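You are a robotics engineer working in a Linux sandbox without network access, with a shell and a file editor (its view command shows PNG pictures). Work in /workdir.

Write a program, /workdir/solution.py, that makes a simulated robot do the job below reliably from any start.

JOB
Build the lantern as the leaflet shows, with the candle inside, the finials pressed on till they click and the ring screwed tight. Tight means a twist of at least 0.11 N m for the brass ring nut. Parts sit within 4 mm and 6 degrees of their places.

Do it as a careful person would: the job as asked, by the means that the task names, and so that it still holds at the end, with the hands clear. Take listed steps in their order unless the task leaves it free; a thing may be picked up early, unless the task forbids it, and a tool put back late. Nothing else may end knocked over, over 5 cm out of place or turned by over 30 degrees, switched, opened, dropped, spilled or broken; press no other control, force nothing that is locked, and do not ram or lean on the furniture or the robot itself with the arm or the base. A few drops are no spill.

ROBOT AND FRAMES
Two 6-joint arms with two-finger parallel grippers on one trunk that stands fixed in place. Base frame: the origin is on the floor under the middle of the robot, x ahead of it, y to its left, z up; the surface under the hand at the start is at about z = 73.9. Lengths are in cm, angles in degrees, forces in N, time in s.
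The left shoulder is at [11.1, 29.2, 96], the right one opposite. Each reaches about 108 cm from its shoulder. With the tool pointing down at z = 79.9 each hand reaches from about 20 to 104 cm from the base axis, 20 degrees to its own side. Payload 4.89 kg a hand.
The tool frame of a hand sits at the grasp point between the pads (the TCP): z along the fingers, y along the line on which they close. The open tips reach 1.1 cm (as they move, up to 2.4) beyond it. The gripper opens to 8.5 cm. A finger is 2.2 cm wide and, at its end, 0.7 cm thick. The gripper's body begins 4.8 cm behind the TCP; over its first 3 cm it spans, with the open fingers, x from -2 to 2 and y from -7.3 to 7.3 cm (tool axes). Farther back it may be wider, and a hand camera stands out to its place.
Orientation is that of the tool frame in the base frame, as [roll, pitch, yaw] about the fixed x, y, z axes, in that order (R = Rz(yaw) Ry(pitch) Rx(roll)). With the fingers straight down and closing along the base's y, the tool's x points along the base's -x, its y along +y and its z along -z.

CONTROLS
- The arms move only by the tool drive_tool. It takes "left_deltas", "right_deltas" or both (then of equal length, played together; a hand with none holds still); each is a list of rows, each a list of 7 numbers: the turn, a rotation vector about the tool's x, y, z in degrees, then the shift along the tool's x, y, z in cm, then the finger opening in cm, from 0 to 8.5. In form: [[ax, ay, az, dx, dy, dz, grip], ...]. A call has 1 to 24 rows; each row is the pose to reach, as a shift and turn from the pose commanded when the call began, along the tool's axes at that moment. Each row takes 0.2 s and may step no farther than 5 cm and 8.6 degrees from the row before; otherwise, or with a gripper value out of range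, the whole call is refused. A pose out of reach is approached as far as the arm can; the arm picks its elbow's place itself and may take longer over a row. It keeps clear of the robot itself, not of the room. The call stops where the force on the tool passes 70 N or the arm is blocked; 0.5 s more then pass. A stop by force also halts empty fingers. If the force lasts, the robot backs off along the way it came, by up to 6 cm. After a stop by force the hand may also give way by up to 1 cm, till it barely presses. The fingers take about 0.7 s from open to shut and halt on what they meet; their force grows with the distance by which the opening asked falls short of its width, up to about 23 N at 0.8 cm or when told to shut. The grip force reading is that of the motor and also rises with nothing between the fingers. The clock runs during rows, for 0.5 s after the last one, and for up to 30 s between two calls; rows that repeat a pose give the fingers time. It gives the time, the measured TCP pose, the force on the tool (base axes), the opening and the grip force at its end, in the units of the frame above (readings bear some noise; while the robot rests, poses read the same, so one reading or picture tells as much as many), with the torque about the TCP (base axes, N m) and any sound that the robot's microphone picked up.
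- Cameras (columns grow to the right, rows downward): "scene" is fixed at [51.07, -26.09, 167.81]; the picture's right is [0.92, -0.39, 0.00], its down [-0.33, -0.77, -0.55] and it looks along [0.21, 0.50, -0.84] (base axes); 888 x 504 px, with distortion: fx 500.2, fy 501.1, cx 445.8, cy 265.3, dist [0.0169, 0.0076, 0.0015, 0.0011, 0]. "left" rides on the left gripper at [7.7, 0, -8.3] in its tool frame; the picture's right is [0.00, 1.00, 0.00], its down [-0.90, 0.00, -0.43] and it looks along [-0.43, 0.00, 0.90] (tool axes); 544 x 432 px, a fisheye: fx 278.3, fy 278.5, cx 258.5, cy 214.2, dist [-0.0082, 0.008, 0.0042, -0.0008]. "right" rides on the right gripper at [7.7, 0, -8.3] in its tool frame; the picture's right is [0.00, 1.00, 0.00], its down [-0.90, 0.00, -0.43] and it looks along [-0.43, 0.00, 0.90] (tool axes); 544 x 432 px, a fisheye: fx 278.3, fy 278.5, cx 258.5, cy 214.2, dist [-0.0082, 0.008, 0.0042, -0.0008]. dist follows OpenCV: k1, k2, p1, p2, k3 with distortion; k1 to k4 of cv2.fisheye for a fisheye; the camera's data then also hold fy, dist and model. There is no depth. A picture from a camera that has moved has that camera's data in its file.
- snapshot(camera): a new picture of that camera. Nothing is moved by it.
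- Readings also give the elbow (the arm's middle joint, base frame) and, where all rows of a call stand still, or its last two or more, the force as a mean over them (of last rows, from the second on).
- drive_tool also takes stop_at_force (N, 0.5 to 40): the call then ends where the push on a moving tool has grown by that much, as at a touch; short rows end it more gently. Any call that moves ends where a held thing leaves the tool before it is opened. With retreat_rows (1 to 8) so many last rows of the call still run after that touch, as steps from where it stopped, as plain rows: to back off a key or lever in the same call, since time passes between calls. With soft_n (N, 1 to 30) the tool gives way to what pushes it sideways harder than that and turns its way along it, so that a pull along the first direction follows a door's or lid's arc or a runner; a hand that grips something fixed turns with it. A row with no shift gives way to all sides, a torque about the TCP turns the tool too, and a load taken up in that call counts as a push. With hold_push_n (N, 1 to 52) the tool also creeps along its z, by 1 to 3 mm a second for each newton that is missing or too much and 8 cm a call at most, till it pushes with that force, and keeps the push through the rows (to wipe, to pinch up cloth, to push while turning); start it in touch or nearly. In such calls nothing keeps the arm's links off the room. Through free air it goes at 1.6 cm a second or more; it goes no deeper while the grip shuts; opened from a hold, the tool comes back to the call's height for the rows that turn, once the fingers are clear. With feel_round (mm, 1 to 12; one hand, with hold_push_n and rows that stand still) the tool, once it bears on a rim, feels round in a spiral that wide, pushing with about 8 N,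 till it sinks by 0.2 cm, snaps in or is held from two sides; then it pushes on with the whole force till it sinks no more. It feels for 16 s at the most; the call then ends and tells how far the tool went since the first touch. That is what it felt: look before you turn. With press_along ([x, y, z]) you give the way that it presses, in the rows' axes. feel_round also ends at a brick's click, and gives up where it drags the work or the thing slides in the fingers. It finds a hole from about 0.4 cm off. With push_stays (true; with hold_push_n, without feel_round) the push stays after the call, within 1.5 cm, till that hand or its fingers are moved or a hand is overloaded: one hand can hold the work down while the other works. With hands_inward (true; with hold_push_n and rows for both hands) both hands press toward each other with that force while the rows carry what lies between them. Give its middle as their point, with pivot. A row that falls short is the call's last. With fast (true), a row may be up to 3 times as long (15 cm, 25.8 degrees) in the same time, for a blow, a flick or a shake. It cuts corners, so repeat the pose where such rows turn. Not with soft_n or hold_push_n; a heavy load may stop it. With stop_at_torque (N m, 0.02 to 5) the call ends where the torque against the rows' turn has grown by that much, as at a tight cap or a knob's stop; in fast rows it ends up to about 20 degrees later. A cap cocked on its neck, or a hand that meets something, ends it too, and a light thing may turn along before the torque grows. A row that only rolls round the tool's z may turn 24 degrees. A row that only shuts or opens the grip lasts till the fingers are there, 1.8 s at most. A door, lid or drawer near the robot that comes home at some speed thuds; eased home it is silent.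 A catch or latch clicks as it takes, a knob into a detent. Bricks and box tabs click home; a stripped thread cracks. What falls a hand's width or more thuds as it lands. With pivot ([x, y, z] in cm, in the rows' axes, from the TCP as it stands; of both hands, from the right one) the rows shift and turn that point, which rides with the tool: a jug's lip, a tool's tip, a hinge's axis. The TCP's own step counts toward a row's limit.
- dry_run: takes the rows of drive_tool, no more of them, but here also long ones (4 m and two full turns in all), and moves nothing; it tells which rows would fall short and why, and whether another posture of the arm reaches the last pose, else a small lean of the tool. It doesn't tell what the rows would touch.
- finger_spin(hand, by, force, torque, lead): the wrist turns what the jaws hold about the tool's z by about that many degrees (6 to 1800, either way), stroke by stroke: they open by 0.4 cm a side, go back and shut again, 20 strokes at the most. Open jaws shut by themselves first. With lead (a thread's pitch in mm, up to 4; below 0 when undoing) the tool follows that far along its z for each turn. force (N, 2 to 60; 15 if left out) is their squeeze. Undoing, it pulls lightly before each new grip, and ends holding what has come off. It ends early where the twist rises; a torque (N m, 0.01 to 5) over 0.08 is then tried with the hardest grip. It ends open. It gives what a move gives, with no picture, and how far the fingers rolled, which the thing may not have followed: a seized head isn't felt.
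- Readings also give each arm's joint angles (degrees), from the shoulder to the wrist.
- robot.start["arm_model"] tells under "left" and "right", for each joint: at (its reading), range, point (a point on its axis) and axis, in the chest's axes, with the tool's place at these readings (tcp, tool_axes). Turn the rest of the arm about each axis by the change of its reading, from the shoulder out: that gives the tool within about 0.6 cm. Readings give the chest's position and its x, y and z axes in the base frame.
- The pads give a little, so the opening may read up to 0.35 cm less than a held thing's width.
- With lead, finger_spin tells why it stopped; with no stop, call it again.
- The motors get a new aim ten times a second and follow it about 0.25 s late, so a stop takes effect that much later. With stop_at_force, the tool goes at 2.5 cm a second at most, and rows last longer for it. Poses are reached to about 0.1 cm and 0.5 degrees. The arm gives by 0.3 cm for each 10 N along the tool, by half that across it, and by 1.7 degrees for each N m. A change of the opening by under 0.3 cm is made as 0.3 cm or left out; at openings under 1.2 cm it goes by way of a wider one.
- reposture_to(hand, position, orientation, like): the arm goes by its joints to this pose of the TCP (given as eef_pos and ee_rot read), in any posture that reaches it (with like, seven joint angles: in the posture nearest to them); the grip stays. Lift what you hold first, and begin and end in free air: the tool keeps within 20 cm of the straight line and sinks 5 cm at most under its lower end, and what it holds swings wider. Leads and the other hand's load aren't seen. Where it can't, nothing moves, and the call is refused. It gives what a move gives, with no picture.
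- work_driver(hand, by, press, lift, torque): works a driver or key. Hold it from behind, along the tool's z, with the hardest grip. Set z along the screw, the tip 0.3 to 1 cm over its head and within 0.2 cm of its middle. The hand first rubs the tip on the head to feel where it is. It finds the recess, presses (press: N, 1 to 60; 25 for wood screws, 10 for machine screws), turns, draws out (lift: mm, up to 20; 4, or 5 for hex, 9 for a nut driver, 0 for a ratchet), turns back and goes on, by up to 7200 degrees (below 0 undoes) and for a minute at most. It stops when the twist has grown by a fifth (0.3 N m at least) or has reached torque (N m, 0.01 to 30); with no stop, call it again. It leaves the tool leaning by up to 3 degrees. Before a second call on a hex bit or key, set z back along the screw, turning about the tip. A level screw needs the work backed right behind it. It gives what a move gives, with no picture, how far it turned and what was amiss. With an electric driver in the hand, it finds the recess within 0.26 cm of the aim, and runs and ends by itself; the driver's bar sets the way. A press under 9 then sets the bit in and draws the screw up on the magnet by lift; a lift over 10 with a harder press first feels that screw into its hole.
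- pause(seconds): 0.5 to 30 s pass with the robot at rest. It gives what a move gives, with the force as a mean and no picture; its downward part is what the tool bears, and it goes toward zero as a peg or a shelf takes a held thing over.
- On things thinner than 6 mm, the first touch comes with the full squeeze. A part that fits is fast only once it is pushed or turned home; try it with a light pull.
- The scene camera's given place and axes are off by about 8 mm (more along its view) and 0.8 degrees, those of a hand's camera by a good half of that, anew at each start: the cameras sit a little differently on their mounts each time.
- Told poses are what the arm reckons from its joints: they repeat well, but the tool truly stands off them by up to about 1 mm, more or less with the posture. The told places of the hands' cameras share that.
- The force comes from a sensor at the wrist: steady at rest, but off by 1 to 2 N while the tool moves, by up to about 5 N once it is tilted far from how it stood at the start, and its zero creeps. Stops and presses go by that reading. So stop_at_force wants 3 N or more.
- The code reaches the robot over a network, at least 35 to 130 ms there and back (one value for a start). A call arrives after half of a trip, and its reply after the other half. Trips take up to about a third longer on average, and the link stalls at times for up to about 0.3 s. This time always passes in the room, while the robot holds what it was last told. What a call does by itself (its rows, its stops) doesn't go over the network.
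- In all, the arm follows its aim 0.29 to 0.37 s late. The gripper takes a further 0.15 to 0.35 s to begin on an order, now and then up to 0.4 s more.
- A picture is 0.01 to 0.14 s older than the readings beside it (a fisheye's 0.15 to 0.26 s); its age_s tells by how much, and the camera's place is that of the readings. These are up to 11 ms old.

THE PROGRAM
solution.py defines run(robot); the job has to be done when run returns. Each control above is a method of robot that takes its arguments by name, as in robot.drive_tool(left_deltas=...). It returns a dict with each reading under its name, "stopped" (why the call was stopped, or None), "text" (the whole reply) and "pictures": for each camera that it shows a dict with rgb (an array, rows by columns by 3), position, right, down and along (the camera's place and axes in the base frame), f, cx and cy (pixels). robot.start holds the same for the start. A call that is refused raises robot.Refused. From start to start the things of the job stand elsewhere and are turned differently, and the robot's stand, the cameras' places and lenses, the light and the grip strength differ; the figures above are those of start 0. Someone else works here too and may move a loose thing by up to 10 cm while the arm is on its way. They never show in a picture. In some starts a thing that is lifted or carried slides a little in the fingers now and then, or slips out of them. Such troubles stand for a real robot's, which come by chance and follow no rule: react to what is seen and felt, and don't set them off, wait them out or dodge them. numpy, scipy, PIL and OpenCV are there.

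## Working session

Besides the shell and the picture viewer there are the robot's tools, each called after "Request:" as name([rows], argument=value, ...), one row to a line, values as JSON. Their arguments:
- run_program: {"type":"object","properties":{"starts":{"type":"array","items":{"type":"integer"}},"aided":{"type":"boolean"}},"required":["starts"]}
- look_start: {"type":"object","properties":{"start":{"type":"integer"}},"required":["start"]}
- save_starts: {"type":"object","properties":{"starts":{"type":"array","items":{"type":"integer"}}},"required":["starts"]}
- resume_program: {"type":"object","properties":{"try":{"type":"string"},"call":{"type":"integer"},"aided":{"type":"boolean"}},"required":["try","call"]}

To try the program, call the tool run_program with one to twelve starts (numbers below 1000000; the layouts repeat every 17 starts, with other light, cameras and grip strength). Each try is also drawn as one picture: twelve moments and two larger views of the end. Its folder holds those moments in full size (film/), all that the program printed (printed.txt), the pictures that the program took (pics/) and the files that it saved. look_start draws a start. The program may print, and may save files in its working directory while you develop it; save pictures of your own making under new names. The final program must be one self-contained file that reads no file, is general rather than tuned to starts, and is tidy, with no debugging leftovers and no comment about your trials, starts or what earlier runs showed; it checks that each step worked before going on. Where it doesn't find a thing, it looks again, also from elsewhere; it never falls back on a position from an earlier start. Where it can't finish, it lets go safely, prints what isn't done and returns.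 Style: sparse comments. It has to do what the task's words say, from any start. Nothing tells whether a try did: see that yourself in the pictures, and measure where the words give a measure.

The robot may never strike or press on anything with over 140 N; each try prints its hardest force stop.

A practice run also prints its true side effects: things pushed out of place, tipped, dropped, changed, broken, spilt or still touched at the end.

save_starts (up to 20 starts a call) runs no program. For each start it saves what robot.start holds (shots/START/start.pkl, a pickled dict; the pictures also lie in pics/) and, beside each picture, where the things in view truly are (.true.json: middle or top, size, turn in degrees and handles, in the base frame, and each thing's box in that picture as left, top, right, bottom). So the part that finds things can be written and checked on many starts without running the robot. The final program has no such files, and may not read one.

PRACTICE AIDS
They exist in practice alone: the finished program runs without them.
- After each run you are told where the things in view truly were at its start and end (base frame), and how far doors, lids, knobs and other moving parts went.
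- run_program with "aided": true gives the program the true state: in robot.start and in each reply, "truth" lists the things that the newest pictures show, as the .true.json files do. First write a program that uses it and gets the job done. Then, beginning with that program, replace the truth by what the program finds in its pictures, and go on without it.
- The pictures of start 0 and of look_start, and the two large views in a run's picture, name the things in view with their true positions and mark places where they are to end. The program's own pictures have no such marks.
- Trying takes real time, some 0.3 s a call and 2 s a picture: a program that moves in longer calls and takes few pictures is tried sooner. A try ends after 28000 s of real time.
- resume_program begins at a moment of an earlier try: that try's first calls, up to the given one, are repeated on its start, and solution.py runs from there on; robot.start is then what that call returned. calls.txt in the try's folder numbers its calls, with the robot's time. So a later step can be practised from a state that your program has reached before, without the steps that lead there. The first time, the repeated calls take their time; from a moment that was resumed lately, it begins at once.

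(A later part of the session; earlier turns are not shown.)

```bash
cd /workdir && cat src/f_plan.py src/g_moves.py
```

```text
# ---------------------------------------------------------------- planning

LENS = np.array([7.7, 0.0, -8.3])
BERTH = 1.6


def leanings(tilts, around, yaws):
    """Tool orientations that lean from straight down."""
    ways = [(tilt, way) for tilt in tilts for way in (range(0, 360, around) if tilt else [0])]
    return np.vstack([turn(z=way) @ turn(y=tilt) @ turns(2, np.arange(0.0, 360, yaws) - way) @ DOWN
                      for tilt, way in ways])


LEANINGS = leanings((0, 15, 30, 45, 60), 30, 30)


def aimed(orientations, point, target):
    """The tool poses that bring a point of the tool to the target."""
    poses = orientations.copy()
    poses[..., :3, 3] = target - orientations[..., :3, :3] @ point
    return poses


def effort(a, b):
    """Roughly the seconds that a move between two postures takes."""
    return norm((a - b) / [16, 22, 36, 60, 38, 40])


class Blocked(Failed):
    """The arm has no way to a pose."""


class Space:
    """Where one hand may go."""

    def __init__(self, hand, table, clutter):
        self.hand, self.floor = hand, table.height + 0.06
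        self.close = table.boxes(-1.0) + clutter.at(np.eye(4), 0.1)
        self.wide = table.boxes(BERTH) + clutter.at(np.eye(4), BERTH)

    def room(self, q, carried, wide=False):
        """Clearance for a stack of postures; carried are the boxes of fingers and load in the tool's frame."""
        room, good = np.full(len(q), -9.0), np.flatnonzero(~np.isnan(q[:, 0]))
        for part in np.array_split(good, len(good) // 400 + 1) if len(good) else ():
            body, own = arm_boxes(self.hand, q[part])
            body = body + carried.at(tool_at(self.hand, q[part]))
            lowest = (body.poses[..., 2, 3] - (abs(body.poses[..., 2, :3]) * body.halves).sum(-1) - body.pads).min(1)
            clear = body.clearance(self.wide if wide else self.close, 1.0)
            room[part] = np.where(lowest > self.floor, np.minimum(own, clear), np.minimum(clear, -1))
        return room

    def best(self, q, cost, carried, wide=True):
        """Indices of the free postures, the cheapest first."""
        order = np.argsort(cost)[:np.isfinite(cost).sum()]
        for first in range(0, len(order), 60):
            part = order[first:first + 60]
            yield from part[self.room(q[part], carried, wide) >= 0]

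    def raised(self, q):
        """Postures above this one, drawn toward the shoulder where the arm is too short."""
        tool = tool_at(self.hand, q)
        inward = unit((MIRROR[self.hand][:3, :3] @ SHOULDER - tool[:3, 3]) * [1, 1, 0])
        yield q
        for height in (4, 9, 15, 22, 30):
            tries = joints_for(self.hand, np.array([shift(*UP * height + inward * d) @ tool for d in range(0, 24, 2)]))
            yield from tries[abs(tries[:, 5] - q[5]) < 60][:1]

    def route(self, start, goal, carried):
        ends = np.array([start, goal])
        tight, places = self.room(ends, carried, True), tool_at(self.hand, ends)[:, :3, 3]

        def free(a, b):
            q = np.linspace(a, b, 3 + int(14 * effort(a, b)))
            away = norm(tool_at(self.hand, q)[:, None, :3, 3] - places)
            return (self.room(q, carried, True) > np.minimum(tight + 0.15 * away, 0).min(1) - 0.3).all()

        nodes = [start, goal, *list(self.raised(start))[1:], *list(self.raised(goal))[1:]]
        chance, known = np.random.default_rng(0), {}
        for extra in (0, 8, 20, 40):
            for share in chance.random(extra):
                pan, *_, roll = start + share * (goal - start)
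                nodes.append(np.array([pan, 15, 85, 110, 90, roll * 0.9]) + chance.uniform(-1, 1, 6) * [20, 25, 20, 30, 30, 15])
            cost = effort(np.array(nodes)[:, None], np.array(nodes)) + 0.4
            while True:
                for (i, j), passable in known.items():
                    cost[i, j] = cost[j, i] = cost[i, j] * passable
                before = dijkstra(cost, indices=1, return_predecessors=True)[1]
                if before[0] < 0:
                    break
                path = [0]
                while path[-1] != 1:
                    path.append(before[path[-1]])
                legs = [leg for leg in zip(path, path[1:]) if leg not in known]
                if all(known.setdefault((i, j), free(nodes[i], nodes[j])) for i, j in legs):
                    return [nodes[i] for i in path]
        raise Blocked(f"no free way for the {self.hand} arm")


class Hold:
    """Grips at one place of a part: tool poses in its frame, tilted about the line on which the fingers close.

    A pad entry tells where the place lies on the pads: off their middle, and behind their ends."""

    def __init__(self, kind, place, yaws, width, opening, tilts, pads, cost=0.0, seats=True):
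        self.width, self.opening, self.seats = width, opening, seats
        self.boxes = fingers(width, opening).boxes
        grips = list(itertools.product(yaws, tilts, pads + [(-off, depth) for off, depth in pads if off]))
        poses = np.array([place @ turn(z=yaw) @ DOWN @ turn(y=tilt) @ shift(off, 0, depth - fingertip(width))
                          for yaw, tilt, (off, depth) in grips])
        costs = np.array([cost + 0.4 / min(depth, 1.1 - abs(off)) + 0.2 / depth for _, _, (off, depth) in grips])
        palm = HAND_BODY + Boxes.around([block(2.0, 7.3, (-9.3, -4.8))], 0.3)
        free = palm.at(poses).clearance(kind.shape.boxes) > 0
        free &= [fingers(width + 0.7, opening).distance(apply(inv(T), kind.shape.corners)).min() > 0 for T in poses]
        self.poses, self.costs = poses[free], costs[free]


def fan(limit, step):
    return np.arange(-limit, limit + 1, step)


def lying(kind, height):
    """A level frame on the axis of a lying part, its y across it."""
    return placed(inv(kind.rests[1]) @ turn(z=90), UP * height)


HOLDS = {
    BASE: [Hold(BASE, shift(0, -3.96, 1.85), (0, 180), 4.5, 6.2, fan(30, 10), [(0, 0.6), (0.5, 0.4)])],
    CANDLE: [Hold(CANDLE, shift(z=2.8), [0], 3.8, 5.8, fan(75, 15), [(0, 1.1), (0.2, 0.7)])],
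    POST: [Hold(POST, shift(z=11), (0, 90, 180, 270), 2.2, 3.8, fan(90, 10), [(0, 1.6), (0, 0.9), (0.4, 0.6)]),
           *[Hold(POST, shift(z=z), (0, 90, 180, 270), 2.2, 3.8, fan(150, 15), [(0, 0.8)], 1, False) for z in (2.4, 5.3, 8.2)],
           Hold(POST, shift(z=13.7), (0, 90, 180, 270), 0.8, 1.8, fan(105, 15), [(0, 0.7)], 2, False),
           Hold(POST, shift(z=0.1), (0, 90, 180, 270), 1.2, 2.2, fan(180, 15), [(0, 0.7)], 2, False)],
    PANEL: [Hold(PANEL, shift(z=8.9), [0], 0.6, 2.2, fan(40, 8), [(0, 1.5), (0, 0.8)]),
            *[Hold(PANEL, shift(2.4, 0, z), (0, 180), 0.6, 2.2, fan(180, 20), [(0, 0.8)], 1, False) for z in (1.5, 5.5, 9)],
            *[Hold(PANEL, shift(z=z), [90], 7.4, 8.5, fan(140, 10), [(0, 0.8), (0, 0.22), (0.9, 0.13)], 1, False)
              for z in (2, 4.5, 7, 9.5)]],
    FRAME: [Hold(FRAME, shift(0, 4.46, 0.5), (0, 180), 3.1, 5.0, fan(24, 8), [(0, 0.38), (0.4, 0.28), (0.7, 0.22)])],
    FINIAL: [Hold(FINIAL, shift(z=1.25), [0], 2.1, 3.4, fan(136, 8), [(0, 0.85), (0.3, 0.6), (0.33, 0.48)]),
             Hold(FINIAL, lying(FINIAL, 1.15), (-25, 25, 155, 205), 2.3, 3.6, fan(48, 12), [(0, 0.9), (0.6, 0.6)], 1, False),
             Hold(FINIAL, lying(FINIAL, 1.15), (-55, 55, 125, 235), 2.5, 3.8, fan(48, 12), [(0, 0.9), (0.6, 0.6)], 2, False)],
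    ROOF: [Hold(ROOF, shift(z=4.4), [0], 2.4, 4.4, fan(30, 10), [(0, 0.7)]),
           Hold(ROOF, shift(z=4.4), [0], 2.4, 4.4, fan(96, 8), [(0.4, 0.7), (0.5, 0.35)], 1),
           *[Hold(ROOF, shift(x, 0, 0.95), [0], 6.8, 8.5, fan(150, 15), [(0, 0.8), (0.5, 0.6)], 1, False) for x in (-1, 1)]],
    RING: [Hold(RING, shift(z=3.6), [0], 0.55, 3.0, [0], [(0, 1.6)]),
           Hold(RING, lying(RING, 0.1), (0, 180), 2.3, 4.4, fan(45, 9), [(0, 0.9), (0, 0.42), (0.15, 0.55)], 0, False),
           Hold(RING, lying(RING, 0.1), (-25, 25, 155, 205), 2.3, 3.6, fan(45, 9), [(0.15, 0.55), (0.6, 0.7)], 2, False)],
}
LANTERN = Boxes.around([block(7.2, 7.2, (0, 2.4)), block(6, 6, (0, 17))])
HOVER = 5.0
STANDING_DROP = 1.4  # the fingers reach below the ring's foot while they stand it up
Move = collections.namedtuple("Move", "cost part hand hold grip twin goal seats", defaults=[None] * 6)


def strain(q):
    """A cost for postures near the ends of the joints' ranges."""
    slack = np.minimum(q - JOINT_LOW, JOINT_HIGH - q) / [10, 10, 16, 15, 25, 15]
    return np.nan_to_num((np.maximum(1 - slack, 0) ** 2).sum(-1) * 2, nan=np.inf)


class Stop:
    """A pose of a part on its way, with the cost and the best twin for each grip of each hand there."""

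    def __init__(self, spaces, kind, pose, seat=False):
        self.pose, part, lift = pose, Thing(kind, pose), kind.fit + 2.5 if seat else HOVER
        self.grips, costs, twins = [], [], []
        for space, hold in itertools.product(spaces, HOLDS[kind]):
            tools = pose @ kind.twins @ hold.poses[:, None]
            lean, skew = angle(tools[..., :3, 2], -UP), abs(tools[..., 2, 1])
            usable = (lean < 105) & (skew < (0.8 if part.tilted else 0.3)) & (hold.seats or not seat)
            cost = np.where(usable, lean / 40 + 8 * skew + 7 * seat * np.maximum(-tools[..., 2, 0], 0) ** 2, np.inf)
            way = [shift(z=height) @ tools for height in (0, lift, *np.arange(1.5, lift - 1, 2.5))]
            for count, poses in enumerate(way + [part.backed(tools, back) for back in (2, HOVER) if part.tilted]):
                live = np.isfinite(cost)
                q = joints_for(space.hand, poses[live])
                room = space.room(q, hold.boxes)
                cost[live] += np.where(room > (0 if seat else -0.5), (room < 0) * (2 - 10 * room), np.inf)
                if count < 2:
                    cost[live] += strain(q) / 2 + np.maximum(1 - room, 0) ** 2
            self.grips += [(space.hand, hold, grip) for grip in hold.poses]
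            costs.append(cost.min(1) + hold.costs / 2)
            twins.append(kind.twins[cost.argmin(1)])
        self.costs, self.twins = np.hstack(costs), np.vstack(twins)


class Bench:
    """What stands where on the table, and how to get a part from one place to another."""

    def __init__(self, table, things):
        self.table, self.things, self.built = table, things, []
        self.shunned = []

    def all(self, *kinds):
        return [thing for thing in self.things if thing.kind in kinds]

    def loose(self, *kinds):
        return [thing for thing in self.all(*kinds) if thing not in self.built]

    @property
    def base(self):
        return self.all(BASE)[0]

    def missing(self):
        return [kind for kind in (BASE, *STEPS) if len(self.all(kind)) < max(len(kind.seats), 1)]

    def near(self, place, reach, but=None):
        return [thing for thing in self.things if thing is not but and thing.distance(place) < reach]

    def groups(self):
        """The base and the racks, each with what it holds."""
        racks = [[rack] + [part for part in self.loose(RACKS[rack.kind]) if gap(rack.pose @ rack.kind.seats, part.pose)[0].min() < 1]
                 for rack in self.all(*RACKS)]
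        return [[self.base, *self.built], *racks]

    def free_slots(self, kind, but=None):
        slots = [rack.pose @ slot for rack in self.all(*RACKS) if RACKS[rack.kind] is kind for slot in rack.kind.seats]
        return [slot for slot in slots if all(gap(slot, part.pose)[0] > 2 for part in self.all(kind) if part is not but)]

    def clutter(self, *but):
        """The room that things take; before they are found, all the room that they might."""
        x, y = self.table.half
        if len(self.things) <= len(but):
            return Boxes.around([block(x, y, (0, 17)), block((35 - x, x), y, (0, 27))]).at(self.table.pose)
        return functools.reduce(Boxes.__add__, [thing.boxes for thing in self.things if thing not in but])

    def seats(self, kind):
        """The empty seats for a kind, the farthest first."""
        empty = [seat for seat in kind.seats
                 if all(gap(self.base.pose @ seat, part.pose)[0] > 2 for part in self.built if part.kind is kind)]
        return sorted(empty, key=lambda seat: -(self.base.pose @ seat)[0, 3])

    def step(self):
        """The kind of part that is due."""
        return next((kind for kind in STEPS if self.seats(kind)), None)

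    def strike(self, thing):
        self.things, self.built = ([other for other in things if other is not thing] for things in (self.things, self.built))

    def free_places(self, part, poses_at, avoid=None):
        """Batches of poses about roomy places on the table within easy reach, the best first."""
        places, fixed = self.table.grid(2.0), self.clutter(part) + LANTERN.at(self.base.pose if avoid is None else avoid, 4)
        shape = part.kind.shape
        size = np.ptp(shape.corners, axis=0).max() * 0.6
        room = Boxes.around([block(0, 0, (0, 20))], size).at(places).clearance(fixed, 12.0)
        inset, reach = self.table.inset(places[:, :3, 3]) - size, np.array([span(hand, places) for hand in HANDS])
        cost = sum(12 / np.clip(spare, 2, 12) + 2 * np.maximum(2 - spare, 0) for spare in (room, inset))
        cost += np.maximum(reach.min(0) - 78, 0) / 3 + np.maximum(reach.min(0) - 84, 0)
        cost += Boxes.around([block(0, 0, (40, 40))]).at(places).clearance(self.table.boxes(), 35.0) / -6
        for stretch in (np.maximum(reach.max(0) - 84, 0) / 3, gap(places, part.pose)[0] / 15) * 2:
            best = np.argmin(cost + stretch)
            cost[gap(places, places[best])[0] < 7] = np.inf
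            yield [pose for pose in poses_at(part, places[best])
                   if shape.boxes.at(pose[None]).clearance(fixed) > 0 and self.table.inset(apply(pose, shape.corners)).min() > 2]

    def layovers(self, part):
        """Batches of poses in which a part can be put down to take it anew."""
        yield [slot @ T for slot in self.free_slots(part.kind, part) for T in (QUARTERS if part.kind is POST else AS_IS)]
        yield from self.free_places(part, set_down)

    def plan(self, part, goals, seat=False, direct=False):
        """The first move on the cheapest way of a part to one of the goals."""
        if not goals:
            return Move(np.inf, part)
        spaces = [Space(hand, self.table, self.clutter(part)) for hand in HANDS]
        stops = [Stop(spaces, part.kind, part.pose)] + [Stop(spaces, part.kind, goal, seat) for goal in goals]
        extra = [sum(3.0 * (hand == move.hand and hold is move.hold and gap(grip, move.grip)[1] < 16)
                     for move in self.shunned) for hand, hold, grip in stops[0].grips]
        for tried, batch in enumerate(itertools.chain([[]], [] if direct else self.layovers(part))):
            stops += [Stop(spaces, part.kind, pose) for pose in batch]
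            costs = np.array([stop.costs for stop in stops])
            legs = costs[:, None] + costs + extra + 3
            total, before = dijkstra(legs.min(-1), indices=0, return_predecessors=True)
            end = 1 + total[1:len(goals) + 1].argmin()
            if total[end] < 11 + 4 * tried or np.isinf(costs[0].min() + costs[1:len(goals) + 1].min()):
                break
        cost = total[end]
        while before[end] > 0:
            end = before[end]
        way = legs[0, end].argmin()
        (hand, hold, grip), twin = stops[0].grips[way], stops[0].twins[way]
        return Move(cost, part, hand, hold, grip, twin, stops[end].pose @ stops[end].twins[way], seat and end <= len(goals))

    def next_move(self, kind):
        """The next move toward filling a seat of this kind; parts that have strayed from their rack go first."""
        racked = sum(self.groups(), [])
        for stray in (True, False):
            parts = [part for part in self.loose(kind) if stray != (part in racked)]
            for seat in self.seats(kind):
                goals = [shift(z=kind.proud) @ self.base.pose @ seat]
                for part in sorted(parts, key=lambda part: self.plan(part, goals, True, direct=True).cost):
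                    if np.isfinite((move := self.plan(part, goals, True)).cost):
                        return move
            for part in parts:
                if part.tilted and np.isfinite((move := self.plan(part, sum(self.free_places(part, as_it_is), []))).cost):
                    return move
        raise Failed(f"no {kind.name} is found that can be brought to its place")

    def in_the_way(self, site):
        """Parts that could not be taken with the lantern at the site."""
        def shut_in(part):
            spaces = [Space(hand, self.table, LANTERN.at(site, 0.7)) for hand in HANDS]
            return (part.boxes.at(AS_IS).clearance(LANTERN.at(site)) < min(gap(site, self.base.pose)[0], 1.5)
                    or Stop(spaces, part.kind, part.pose).costs.min() > 3)

        return [part for part in self.loose(CANDLE, FRAME, FINIAL, ROOF, RING)
                if gap(site, part.pose)[0] < 24 and shut_in(part)]

    def next_clearing(self, site):
        """The next move toward having the base at the site with room around it, if any is left."""
        for part in self.in_the_way(site):
            return self.plan(part, sum(self.free_places(part, set_down, site), []))
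        if gap(site, self.base.pose)[0] > 1:
            return self.plan(self.base, [site])

    def rehearse(self, site):
        """The cost of the whole job with the base at the site."""
        twin, cost = Bench(self.table, [Thing(thing.kind, thing.pose) for thing in self.things]), 0
        while cost < 60 and (move := twin.next_clearing(site)):
            cost, move.part.pose = cost + move.cost + 4, move.goal
        for kind in STEPS:
            for seat in twin.seats(kind)[:len(twin.loose(kind))]:
                goal, part = twin.base.pose @ seat, max(twin.loose(kind), key=lambda part: part.pose[0, 3])
                cost, part.pose = cost + min(twin.plan(part, [shift(z=kind.proud) @ goal], True).cost, 60), goal
                twin.built.append(part)
        return cost

    def best_site(self):
        sites = (self.table.grid(2.0)[:, None] @ turns(2, np.arange(0, 90, 22.5))).reshape(-1, 4, 4)
        corners = sites[:, None, :3, :3] @ block(7.2, 7.2, 0)[..., None] + sites[:, None, :3, 3:]
        sites = sites[self.table.inset(corners[..., 0]).min(1) > 3]
        cost = 30 / self.table.inset(sites[:, :3, 3])
        for kind, easy in ((PANEL, 80), (POST, 84)):
            for part in self.loose(kind):
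                cost += (np.maximum(span(min(HANDS, key=lambda hand: span(hand, part.pose)), sites) - easy, 0) / 5) ** 2
        for thing in self.things:
            room = LANTERN.at(sites).clearance(thing.boxes, 8.0)
            if thing.kind in (LEAFLET, *RACKS):
                cost += np.where(room > 2, 12 / np.maximum(room, 2), np.inf)
            elif thing.kind is not BASE:
                cost += 5 * (room < 1.5) + (8 - np.maximum(room, 0)) / 4
        trials = [self.base.pose]
        for _ in range(4):
            trials.append(sites[cost.argmin()])
            distance, swing = gap(sites, trials[-1])
            cost += 20 * np.exp(-(distance / 7) ** 2) * (abs(wrap(swing, 90)) < 30)
        return min(trials, key=self.rehearse)


def span(hand, poses):
    return norm((poses[..., :3, 3] - MIRROR[hand][:3, :3] @ SHOULDER)[..., :2])


def resting(kind, rest, place):
    """Poses in which a thing rests about a place on the table."""
    yaws = np.arange(0, 360 if rest else 360 / len(kind.twins), 45.0 if rest or kind is RING else 30.0)
    return list(place @ turns(2, yaws) @ shift(*-apply(kind.rests[rest], kind.shape.centre)[:2]) @ kind.rests[rest])


def set_down(part, place):
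    """Poses in which a part may be put down: standing, or lying if it does now."""
    kind = part.kind
    poses = [] if kind in RACKS.values() else resting(kind, 0, place @ shift(z=STANDING_DROP * (kind is RING)))
    for rest in range(1, len(kind.rests) if part.pose[2, 2] < 0.8 else 0):
        if rest == 1 or kind is POST:
            poses += resting(kind, rest, place)
    return poses


def as_it_is(part, place):
    """Poses in which a part touches the table at a place, tilted as it is now."""
    pose = shift(*-part.centre[:2], -part.ridges[:, 2].min()) @ part.pose
    return list(place @ turns(2, np.arange(0.0, 360, 45)) @ pose)
```

```bash
cd /workdir && cat src/e_chart.py src/h_scout.py
```

```text
class Spot:
    """The best views of a place, to try guesses at what stands there."""

    def __init__(self, views, place, others):
        def worth(view):
            hidden = any(other.hides(view.eye, place[None])[0] for other in others)
            return norm(view.eye - place) + angle(view.eye - place, UP) / 2 + 100 * hidden

        self.views = sorted((view for view in views if view.shows(view.project(place + block(1.5, 1.5, 0))).any()),
                            key=worth)[:6]
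        self.others, self.free = list(others), [view.open_area & ~view.silhouette(others) for view in self.views]

    def shows_gone(self, thing):
        """Whether the table shows where the thing should be."""
        drawn = [cv2.erode(view.silhouette([thing]), None) & view.open_area for view in self.views]
        return sum((mask & view.bare).sum() for mask, view in zip(drawn, self.views)) > 0.15 * sum(map(np.sum, drawn)) + 10

    def rate(self, thing, play, reaches=(6, 4, 3, 2, 2)):
        """Fits a guess and tells how well its edges and its silhouette suit."""
        edges, = fit(self.views, [thing], [play], self.others, reaches)
        return 0 if self.shows_gone(thing) else 0.7 * edges + 0.3 * self.judge(thing)

    def settle(self, thing):
        fit(self.views, [thing], [sliding(thing)], self.others, (10, 8, 5, 4), rough=True)
        return self.rate(thing, sliding(thing), (5, 4, 3, 2))

    def identify(self, chart, window, kinds):
        """The likeliest thing that rests in a window of the chart, and how well it suits."""
        found = [(0, None)]
        for kind in kinds:
            for rest in range(len(kind.rests)):
                if guesses := chart.guesses(kind, rest, window)[:6]:
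                    thing = max(guesses, key=self.judge)
                    fit(self.views, [thing], [sliding(thing)], self.others, (5, 3), rough=True)
                    found.append((self.judge(thing) - 0.05 * thing.upset, thing))
        return max(found, key=lambda pair: pair[0])

    def judge(self, thing):
        """How well its silhouette covers what is not table there, less for a wrong hue."""
        both, either, colours = 0, 1, [np.ones((1, 3))]
        for view, free in zip(self.views, self.free):
            drawn, rim = view.silhouette([thing]), 2 * int(view.picture["f"] / norm(view.eye - thing.centre)) + 1
            seen = cv2.dilate(drawn, np.ones((rim, rim), np.uint8)) & free & ~view.bare
            both += cv2.countNonZero(seen & drawn)
            either += cv2.countNonZero(seen | drawn & free) + 1
            colours.append(view.balanced[cv2.erode(seen & drawn, np.ones((2, 2), np.uint8)) > 0])
        colours = np.vstack(colours) + 0.002
        hue = np.median(np.log(colours[:, :2] / colours[:, 1:]), axis=0)
        return both / either - 0.4 * max(norm(hue - HUES[thing.kind.colour]) - 0.2, 0) + self.bore_sign(thing)

    def bore_sign(self, thing):
        """How much darker than its rim a finial's bore is, where it should show."""
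        probes, total, weights = apply(thing.pose, lathe((0.15, 0), (0.75, 0), sides=8)), 0, 0.5
        for view in self.views if thing.kind is FINIAL else ():
            pixels = view.project(probes)
            bore, rim = np.median(np.log(sample(view.balanced, pixels)[:, 0] + 0.003).reshape(2, -1), axis=1)
            weight = view.shows(pixels).all() * np.clip((angle(view.eye - thing.centre, thing.pose[:3, 2]) - 110) / 20, 0, 1)
            total, weights = total + weight * np.clip(rim - bore - 0.4, -0.4, 0.6), weights + weight
        return total / weights


class Chart:
    """The table from above: where no view sees the blue top."""
    CELL = 0.25

    def __init__(self, views, table, known=()):
        self.table, (x, y) = table, table.half
        cells = np.dstack(np.mgrid[-x:x:self.CELL, -y:y:self.CELL])
        self.points = apply(table.pose, np.pad(cells, ((0, 0), (0, 0), (0, 1))))
        seen = covered = np.zeros(cells.shape[:2])
        for view in views:
            pixels = view.project(self.points + 0.7 * UP)
            free = view.open_area & ~cv2.dilate(view.silhouette(known), np.ones((7, 7), np.uint8))
            weight = sample(free, pixels, cv2.INTER_NEAREST) * np.clip((60 - angle(view.eye - self.points, UP)) / 15, 0, 1)
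            seen, covered = seen + weight, covered + weight * ~view.on_table(pixels)
        self.covered = ((covered / (seen + 0.02)) ** 3 * (table.inset(self.points) > 0.6)).astype(np.float32)
        self.unseen = seen < 0.5
        for thing in known:
            self.explain(thing)

    @staticmethod
    @functools.cache
    def stencils(kind, rest):
        shape, pose = kind.shape, kind.rests[rest]
        half = int((shape.radius + 1.5) / Chart.CELL)
        cells = np.dstack([*np.mgrid[-half:half + 1, -half:half + 1] * Chart.CELL, np.zeros((2 * half + 1,) * 2)])
        yaws = np.arange(0, 360 if rest else 360 / len(kind.twins), 3.0 if shape.radius > 6 else 15.0)
        out = []
        for T in turns(2, yaws) @ shift(*-apply(pose, shape.centre)[:2]) @ pose:
            mask = paint(cells.shape[:2], kind, lambda corners: apply(T, corners)[:, 1::-1] / Chart.CELL + half)
            band = abs(ndimage.distance_transform_edt(1 - mask) - 2.5) < 2
            if kind is LEAFLET:
                mask, band = (part * (apply(inv(T), cells)[..., 0] < 6) for part in (mask, band))
            if kind is not LEAFLET or T[0, 0] > 0.7:
                out.append((T, (mask / mask.sum() - band / band.sum()).astype(np.float32)))
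        return out

    def guesses(self, kind, rest=0, window=np.s_[:, :]):
        """For each turn the place where such a thing fits best, the best of them first."""
        found = []
        for T, stencil in self.stencils(kind, rest):
            merit = cv2.filter2D(self.covered[window], -1, stencil, borderType=cv2.BORDER_CONSTANT)
            at = np.unravel_index(merit.argmax(), merit.shape)
            found.append((merit[at], Thing(kind, placed(self.table.pose, self.points[window][at]) @ T)))
        return [thing for merit, thing in sorted(found, key=lambda pair: -pair[0]) if merit > 0.3]

    def explain(self, thing):
        if thing.kind is LEAFLET:
            x, y, _ = np.moveaxis(apply(inv(thing.pose), self.points), -1, 0)
            under = (x > -0.7) & (abs(y) < 21.7 + 0.05 * x)
        else:
            T = shift(*self.table.half) @ inv(self.table.pose) @ thing.pose
            mask = paint(self.covered.shape, thing.kind, lambda corners: apply(T, corners)[:, 1::-1] / self.CELL)
            under = ndimage.binary_dilation(mask, iterations=2)
        self.covered[under] = self.unseen[under] = 0

    def patches(self):
        """Windows round what is still unexplained, with their middles, the largest first."""
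        labels, count = ndimage.label(ndimage.gaussian_filter(self.covered, 2) > 0.3)
        sizes = ndimage.sum(self.covered, labels, range(1, count + 1)) * self.CELL ** 2
        windows = ndimage.find_objects(labels)
        return [(tuple(slice(max(s.start - 10, 0), s.stop + 10) for s in windows[k]), self.points[labels == k + 1].mean(0))
                for k in np.argsort(-sizes) if sizes[k] > 1.2]

    def blind_spots(self):
        labels, count = ndimage.label(ndimage.binary_opening(self.unseen, iterations=3))
        return [self.points[labels == k + 1].mean(0) for k in np.argsort(-np.bincount(labels.ravel())[1:])]


class Traces:
    """What the views show of a missing thing, however it may lie."""
    CELL = 0.3

    def __init__(self, views, table, known, kind):
        self.views, self.table, self.known, self.kind = views, table, known, kind
        self.signs, self.depths = [], []
        alike = np.uint8([(thing.kind.colour == "dark") == (kind.colour == "dark") or thing.kind is LEAFLET for thing in known])
        rim = np.vstack([np.linspace(a, b, 40) for a, b in itertools.pairwise(block(*table.half - 1, 0)[[0, 2, 6, 4, 0]])])
        for view in views:
            beyond = cv2.fillPoly(np.ones_like(view.bare), [view.project(apply(table.pose, rim)).astype(np.int32)], 0)
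            front, depth = view.foremost(known)
            expected = cv2.dilate(np.where(front < 0, beyond, alike[front]), np.ones((5, 5)))
            sign = np.where(view.coloured(kind.colour), 1.0 - expected, -1.0 - view.bare) * view.open_area
            self.signs.append(cv2.GaussianBlur(sign.astype(np.float32), (0, 0), 1))
            self.depths.append(depth)

    def readings(self, points):
        """For each view, how much it speaks for the thing being at these points, and whether it shows them."""
        for view, sign, depth in zip(self.views, self.signs, self.depths):
            pixels = view.project(points)
            yield sample(sign, pixels), view.shows(pixels) & (norm(points - view.eye) < sample(depth, pixels, cv2.INTER_NEAREST))

    def at(self, points):
        return sum((sign * seen for sign, seen in self.readings(points)), 0 * points[..., 0])

    def places(self):
        points = self.table.grid(1.0)[:, None, :3, 3] + np.arange(0.6, 18)[:, None] * UP
        weight = self.at(points)
        for _ in range(2):
            if weight.max() > 1.5:
                strong = points[weight > 0.7 * weight.max()][:2000]
                close = norm(strong[:, None] - strong) < self.kind.shape.radius
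                place = strong[close[close.sum(1).argmax()]].mean(0)
                yield place
                weight[norm(points - place) < self.kind.shape.radius + 2] = 0

    def guesses(self, place):
        """Unlike poses about a place that cover the most traces, found by climbing from many random ones."""
        shape, chance = self.kind.shape, np.random.default_rng(0)
        ticks = np.arange(-1.5 * shape.radius - 2, 1.5 * shape.radius + 2, self.CELL)
        cells = place + np.stack(np.meshgrid(ticks, ticks, ticks, indexing="ij"), axis=-1)
        field, above = np.full(cells.shape[:3], -6.0), cells[..., 2] > self.table.height - 0.1
        field[above] = self.at(cells[above])
        for other in self.known:
            test = (field > -2) & (norm(cells - other.centre) < other.kind.shape.radius)
            field[test] -= 6 * (other.distance(cells[test]) < -0.1)
        body = np.vstack([shape.inner[:80], chance.permutation(shape.edge_samples[0])[:40]]) - shape.centre
        count = 1500
        axes, middle = Rotation.random(count, chance).as_matrix(), place + chance.normal(0, shape.radius / 4, (count, 3))
        for size in shape.radius / 5 * 0.62 ** np.arange(6):
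            smooth, merit = ndimage.gaussian_filter(field, size / self.CELL / 3), np.full(count, -np.inf)
            for _ in range(40):
                turned = Rotation.from_rotvec(chance.normal(0, size / shape.radius, (count, 3))).as_matrix() @ axes
                moved = middle + chance.normal(0, size / 2, (count, 3))
                index = ((body @ turned.transpose(0, 2, 1) + moved[:, None] - cells[0, 0, 0]) / self.CELL).round().astype(int)
                value = smooth.take(np.ravel_multi_index(index.T, smooth.shape, mode="clip")).mean(0)
                better = value > merit
                axes[better], middle[better], merit[better] = turned[better], moved[better], value[better]
            count = count * 2 // 3
            axes, middle = (values[np.argsort(-merit)[:count]] for values in (axes, middle))
        poses = np.tile(np.eye(4), (count, 1, 1))
        poses[:, :3, :3], poses[:, :3, 3] = axes, middle - axes @ shape.centre
        while len(poses):
            yield Thing(self.kind, poses[0])
            distance, swing = gap(poses[:, None], poses[0] @ self.kind.twins)
            poses = poses[((distance > 1) | (swing > 20)).all(1)]

    def rate(self, thing, spot):
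        """Fits a guess and tells how well its edges and colour suit, less where it floats or sinks into something."""
        edges, = fit(spot.views, [thing], [Play([thing], [1, 1, 1, 15, 15, 15])], spot.others, (6, 4, 3, 2, 2))
        room = min(thing.ridges[:, 2].min() - self.table.height,
                   *(min(other.distance(thing.ridges).min(), thing.distance(other.ridges).min()) for other in spot.others), 9)
        signs = np.hstack([sign[seen] for sign, seen in self.readings(apply(thing.pose, self.kind.shape.inner))] + [-1] * 10)
        return 0.8 * edges + np.minimum(signs, 0.2).mean() - max(abs(room) - 0.1, 0) / 3

    def best(self, place):
        """The likeliest pose about a place, bettered by jolting it, and how well it suits."""
        spot = Spot(self.views, place, [other for other in self.known if other.distance(place) < 20])
        found = [(self.rate(thing, spot), thing) for thing in itertools.islice(self.guesses(place), 10)]
        chance, middle = np.random.default_rng(0), shift(*self.kind.shape.centre)
        for count in range(45):
            found.sort(key=lambda pair: -pair[0])
            if found[0][0] < count / 100 - 0.1:
                break
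            jolt = shift(*chance.normal(0, 0.5, 3)) @ turn(*chance.normal(0, 30 / self.kind.shape.radius, 3))
            pose = found[count % 3][1].pose @ middle @ jolt @ turn(z=chance.normal(0, 15) * (self.kind is POST)) @ inv(middle)
            thing = Thing(self.kind, pose @ REVERSED[self.kind] if count % 4 == 0 and self.kind in REVERSED else pose)
            found.append((self.rate(thing, spot), thing))
        return max(found, key=lambda pair: pair[0])


def groove_votes(views, post, others):
    """For each quarter turn of a post, how many views show its faces grooved or plain as they would be."""
    probes = np.array([(1.1, y, z) for z in np.arange(3, 11.6, 0.5) for y in (-0.72, -0.2, 0.2, 0.72)])
    faces = np.zeros(4)
    for view, (k, face) in itertools.product(views, enumerate(post.pose @ QUARTERS)):
        points = apply(face, probes)
        pixels = view.project(points)
        seen = np.all([view.shows(pixels)] + [~thing.hides(view.eye, points) for thing in others], axis=0)
        light = np.log(sample(view.balanced, pixels)[:, 0] + 0.003).reshape(-1, 4)[seen.reshape(-1, 4).all(1)]
        if len(light) > 2 and angle(view.eye - post.centre, face[:3, 0]) < 82 and norm(pixels[-1] - pixels[-4]) > 8:
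            contrast = abs(np.median(light[:, 1:3] - light[:, ::3].mean(1)[:, None], axis=0)).max()
            faces[k] += np.clip((contrast - 0.38) / 0.2, -1, 1)
    return faces + np.roll(faces, -1)


# ---------------------------------------------------------------- finding things

class Lost(Failed):
    """A thing is not where it was."""


class Scout(Arms):
    """Moves the arms about and keeps track of what is on the table."""

    def __init__(self, robot):
        super().__init__(robot)
        self.mounts = collections.defaultdict(Mount)
        self.load, self.grooved = {}, set()
        self.bench = Bench(Table([self.view(*item) for item in robot.start["pictures"].items()], TABLE_HEIGHT), [])
        self.home, self.parked = {hand: self.home_of(hand) for hand in HANDS}, set()

    def home_of(self, hand):
        q = np.array([[pan, -12, 112, 100, 90, 0] for pan in range(-15, 50, 5)], float)
        return q[arm_boxes(hand, q)[0].clearance(self.bench.table.boxes() + self.bench.clutter(), 4.0).argmax()]

    def view(self, camera, picture):
        if camera in HANDS:
            return View(picture, self.mounts[camera], self.tool(camera), self.width(camera))
        view = View(picture, self.mounts[camera])
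        for hand in HANDS:
            body = self.body(hand)
            for pose, half, pad in zip(body.poses, body.halves, body.pads):
                view.mark(view.open_area, apply(pose, block(*half + pad)), 0)
        return view

    def snap(self, hand):
        return self.view(hand, self.robot.snapshot(camera=hand)["pictures"][hand])

    def body(self, hand, pad=0.0):
        q = self.joints(hand)[None]
        boxes = arm_boxes(hand, q)[0] + self.carried(hand).at(tool_at(hand, q))
        return Boxes(boxes.poses[0], boxes.halves, boxes.pads + pad)

    def carried(self, hand):
        width = round(self.width(hand), 1)
        if hand in self.load:
            return fingers(width, width).boxes + self.load[hand].part.kind.shape.boxes.at(inv(self.load[hand].grip))
        return fingers(width, self.grip[hand]).boxes

    def space(self, hand):
        clutter = self.bench.clutter(*[move.part for move in self.load.values()])
        return Space(hand, self.bench.table, clutter + self.body(HANDS[hand == "left"], 4.5))

    def travel(self, hand, q, rest=0):
        if np.isnan(q).any():
            raise Blocked(f"the {hand} arm does not reach")
        self.parked.discard(hand)
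        self.follow(hand, self.space(hand).route(self.joints(hand), q, self.carried(hand)), rest)

    def park(self, *hands):
        for hand in hands:
            if hand not in self.parked:
                self.travel(hand, self.home[hand])
                self.parked.add(hand)

    def go(self, hand, pose):
        self.park(HANDS[hand == "left"])
        self.travel(hand, joints_for(hand, pose), rest=1)

    def look(self, target, distance, earlier=(), hands=HANDS, novelty=3.0, upright=18.0):
        """A list with a view of the target, unlike the earlier ones, if a hand can take one."""
        sight = unit([-0.15, 0, 1])
        poses = aimed(LEANINGS, LENS + distance * sight, target)
        cost = (angle(poses[:, :3, :3] @ sight, -UP) / upright) ** 2
        cost[poses[:, 2, 3] < self.bench.table.height + 14] = np.inf
        for view in earlier:
            cost += novelty * (np.exp(-(gap(poses, view.tool)[1] / 45) ** 2)
                               + np.exp(-(angle(poses[:, 2, :3], view.tool[2, :3]) / 25) ** 2) / 2)
        for hand in sorted(set(hands) - set(self.load), key=lambda h: span(h, shift(*target)) + 12 * (h in self.parked)):
            self.park(HANDS[hand == "left"])
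            q = joints_for(hand, poses)
            free = self.space(hand).best(q, cost + effort(q, self.joints(hand)) + strain(q), fingers(0, WIDE_OPEN).boxes)
            for best in itertools.islice(free, 3):
                with contextlib.suppress(Blocked):
                    self.travel(hand, q[best], rest=1)
                    if self.grip[hand] < WIDE_OPEN:
                        self.jaws(hand, WIDE_OPEN)
                    return [self.snap(hand)]
        return []

    def circle(self, target, distance, count, **how):
        views = []
        for _ in range(count):
            views += self.look(target, distance, views, novelty=5, **how)
        return views

    def sweep(self, hand):
        """Views of the hand's side of the table."""
        table, views = self.bench.table, []
        for depth, side in ((14, -3), (36, -3), (36, -1), (14, -1), (14, 1), (36, 1), (36, 3), (14, 3)):
            place = table.pose @ shift(depth - table.half[0], 0.24 * side * table.half[1])
            if hand == min(HANDS, key=lambda h: span(h, place)):
                views += self.look(place[:3, 3], 40, views, [hand], novelty=2)
        return views

    def survey(self):
        """Finds the large things, and by them the table's height and how the cameras sit; then the rest."""
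        views = self.sweep("right") + self.sweep("left")
        for closer in (("left", "right"), ()):
            table = Table(views, TABLE_HEIGHT)
            chart, groups = Chart(views, table), []
            for kind in (LEAFLET, BASE, *RACKS, FRAME):
                for thing in chart.guesses(kind)[:1]:
                    chart.explain(thing)
                    groups.append([thing] + [Thing(RACKS[kind], thing.pose @ slot) for slot in kind.seats if kind in RACKS])
            marks = [group[0].pose for group in groups if group[0].kind in (BASE, FRAME, POST_RACK)] or [table.pose]
            for hand in closer:
                mark = min(marks, key=lambda pose: span(hand, pose))
                views += self.circle(mark[:3, 3] + 2 * UP, 28.5, 4, hands=[hand])
        things = calibrate(views, table, groups, [self.mounts[hand] for hand in HANDS])
        self.bench = Bench(Table(views, table.height), things)
        if BASE in self.bench.missing():
            raise Failed("the base is not in sight")
        self.search(views)

    def search(self, views, kinds=STEPS):
        """Takes stock from these views, and looks further while a thing of these kinds is missing."""
        def missing():
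            return [kind for kind in self.bench.missing() if kind in kinds]

        for widely in (False, True):
            if widely and missing():
                views = self.sweep("right") + self.sweep("left")
                track(self.bench, views)
            chart = find_resting(self.bench, views, close=False)
            for kind in missing():
                places = [*Traces(views, self.bench.table, self.bench.things, kind).places(), *chart.blind_spots()[:4 * widely]]
                for place in places:
                    if kind in missing():
                        find_near(self.bench, self.circle(place, 28, 5, upright=28), kind, 0.45 - 0.1 * widely)
        self.find_grooves(views)

    def review(self):
        """Takes stock of all the loose parts anew."""
        views = self.sweep("right") + self.sweep("left")
        track(self.bench, views)
        for thing in self.bench.loose(*STEPS):
            self.bench.strike(thing)
        self.search(views)

    def find_grooves(self, views):
        """Tells how the posts are turned; one that is set in the wrong way round counts as loose."""
        for post in [post for post in self.bench.all(POST) if post not in self.grooved]:
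            close = []
            for _ in range(8):
                votes = groove_votes(views + close, post, self.bench.near(post.centre, 15, post))
                if np.diff(np.sort(votes))[-1] > 1.9:
                    break
                close += self.look(apply(post.pose, [0, 0, 9]), 27, close, novelty=8, upright=45)
            post.pose, views = post.pose @ QUARTERS[votes.argmax()], views + close
            if not post.tilted:
                self.grooved.add(post)
            if votes.argmax() and post in self.bench.built:
                self.bench.built.remove(post)


def calibrate(views, table, groups, mounts):
    things = sum(groups, [])
    marks = [thing for thing in things if thing.kind is not LEAFLET]
    plays = [sliding(*group) for group in groups] + [Play([mount], [0.6] * 6, np.eye(4)) for mount in mounts]
    plays.append(Play(things + [table], [0, 0, 2, 0, 0, 0], np.eye(4)))
    fit(views, marks, plays, things, (16, 14, 12, 10, 8, 6, 4, 4), rough=True)
    for thing in things:
        if thing.kind is LEAFLET:
            fit(views, [thing], [sliding(thing)], things, (12, 8, 6, 4), rough=True)
        if thing.kind is BASE:
            turn_to_fit(views, [thing], things)
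    fit(views, marks, plays, things, (3, 2, 2, 2))
    return things


def turn_to_fit(views, group, others):
    """Gives a group the quarter turn about its first thing that suits the views best."""
    quarter, merits = group[0].pose @ QUARTERS[1] @ inv(group[0].pose), []
    for count in range(8):
        if count < 4:
            merits.append(support([Edges(view, thing, others) for view in views for thing in group]))
        elif count - 4 == np.argmax(merits):
            return
        for thing in group:
            thing.pose = quarter @ thing.pose


def track(bench, views):
    """Follows the lantern and the racks, and strikes out the parts that the views show to be gone."""
    for group in bench.groups():
        first, others = group[0], [thing for thing in bench.things if thing not in group]
        spot = Spot(views, first.centre, others)
        if spot.shows_gone(first):
            for guess in Chart(views, bench.table, others).guesses(first.kind)[:1]:
                for thing in group[::-1]:
                    thing.pose = guess.pose @ inv(first.pose) @ thing.pose
                fit(spot.views, [first], [sliding(*group)], bench.things, (12, 8, 6, 4), rough=True)
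                turn_to_fit(spot.views, group, bench.things)
        if len(spot.views) > 1:
            fit(spot.views, group, [sliding(*group)], bench.things, (8, 6, 4, 3), rough=True)
            fit(spot.views, group, [sliding(*group)], bench.things, (3, 2))
    for thing in bench.all(*STEPS):
        if Spot(views, thing.centre, [other for other in bench.things if other is not thing]).shows_gone(thing):
            bench.strike(thing)


def find_resting(bench, views, close):
    """Enters the missing things that rest on the table, in their racks or in their seats."""
    for kind in bench.missing():
        seats = [bench.base.pose @ seat for seat in bench.seats(kind) if kind is bench.step()]
        for count, slot in enumerate(seats + bench.free_slots(kind)):
            thing = Thing(kind, slot)
            merit = Spot(views, thing.centre, bench.things).rate(thing, Play([thing], [0.2, 0.2, 0, 2, 2, 3], slot), (3, 2))
            if merit > 0.55 and kind in bench.missing():
                bench.things.append(thing)
                if count < len(seats):
                    thing.pose = slot
                    bench.built.append(thing)
    chart, tried = Chart(views, bench.table, bench.things), []
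    while bench.missing() and (patches := [patch for patch in chart.patches() if patch[0] not in tried]):
        tried += [window for window, _ in patches]
        found = [Spot(views, middle + UP, bench.things).identify(chart, window, bench.missing()) for window, middle in patches]
        for merit, thing in sorted(found, key=lambda pair: -pair[0]):
            likely = thing and merit > (0.48 if close else 0.52 + thing.upset) + 0.045 * min(thing.kind.shape.radius, 6)
            if likely and thing.kind in bench.missing():
                bench.things.append(thing)
                chart.explain(thing)
    return chart


def find_near(bench, views, kind, least):
    """Enters a missing thing from close views, however it lies."""
    find_resting(bench, views, close=kind in ROUND)
    if kind in bench.missing():
        find_fallen(bench, views, kind, least)
    if kind in bench.missing() and kind not in ROUND:
        find_resting(bench, views, close=True)


def find_fallen(bench, views, kind, least):
    """Enters a missing thing that lies on or leans against others."""
    traces = Traces(views, bench.table, bench.things, kind)
    if thing := max([(least, None), *map(traces.best, traces.places())], key=lambda pair: pair[0])[1]:
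        if kind is FRAME and thing.pose[2, 2] < 0:
            thing.pose = thing.pose @ REVERSED[FRAME]
        thing.level(bench.table)
        bench.things.append(thing)
```

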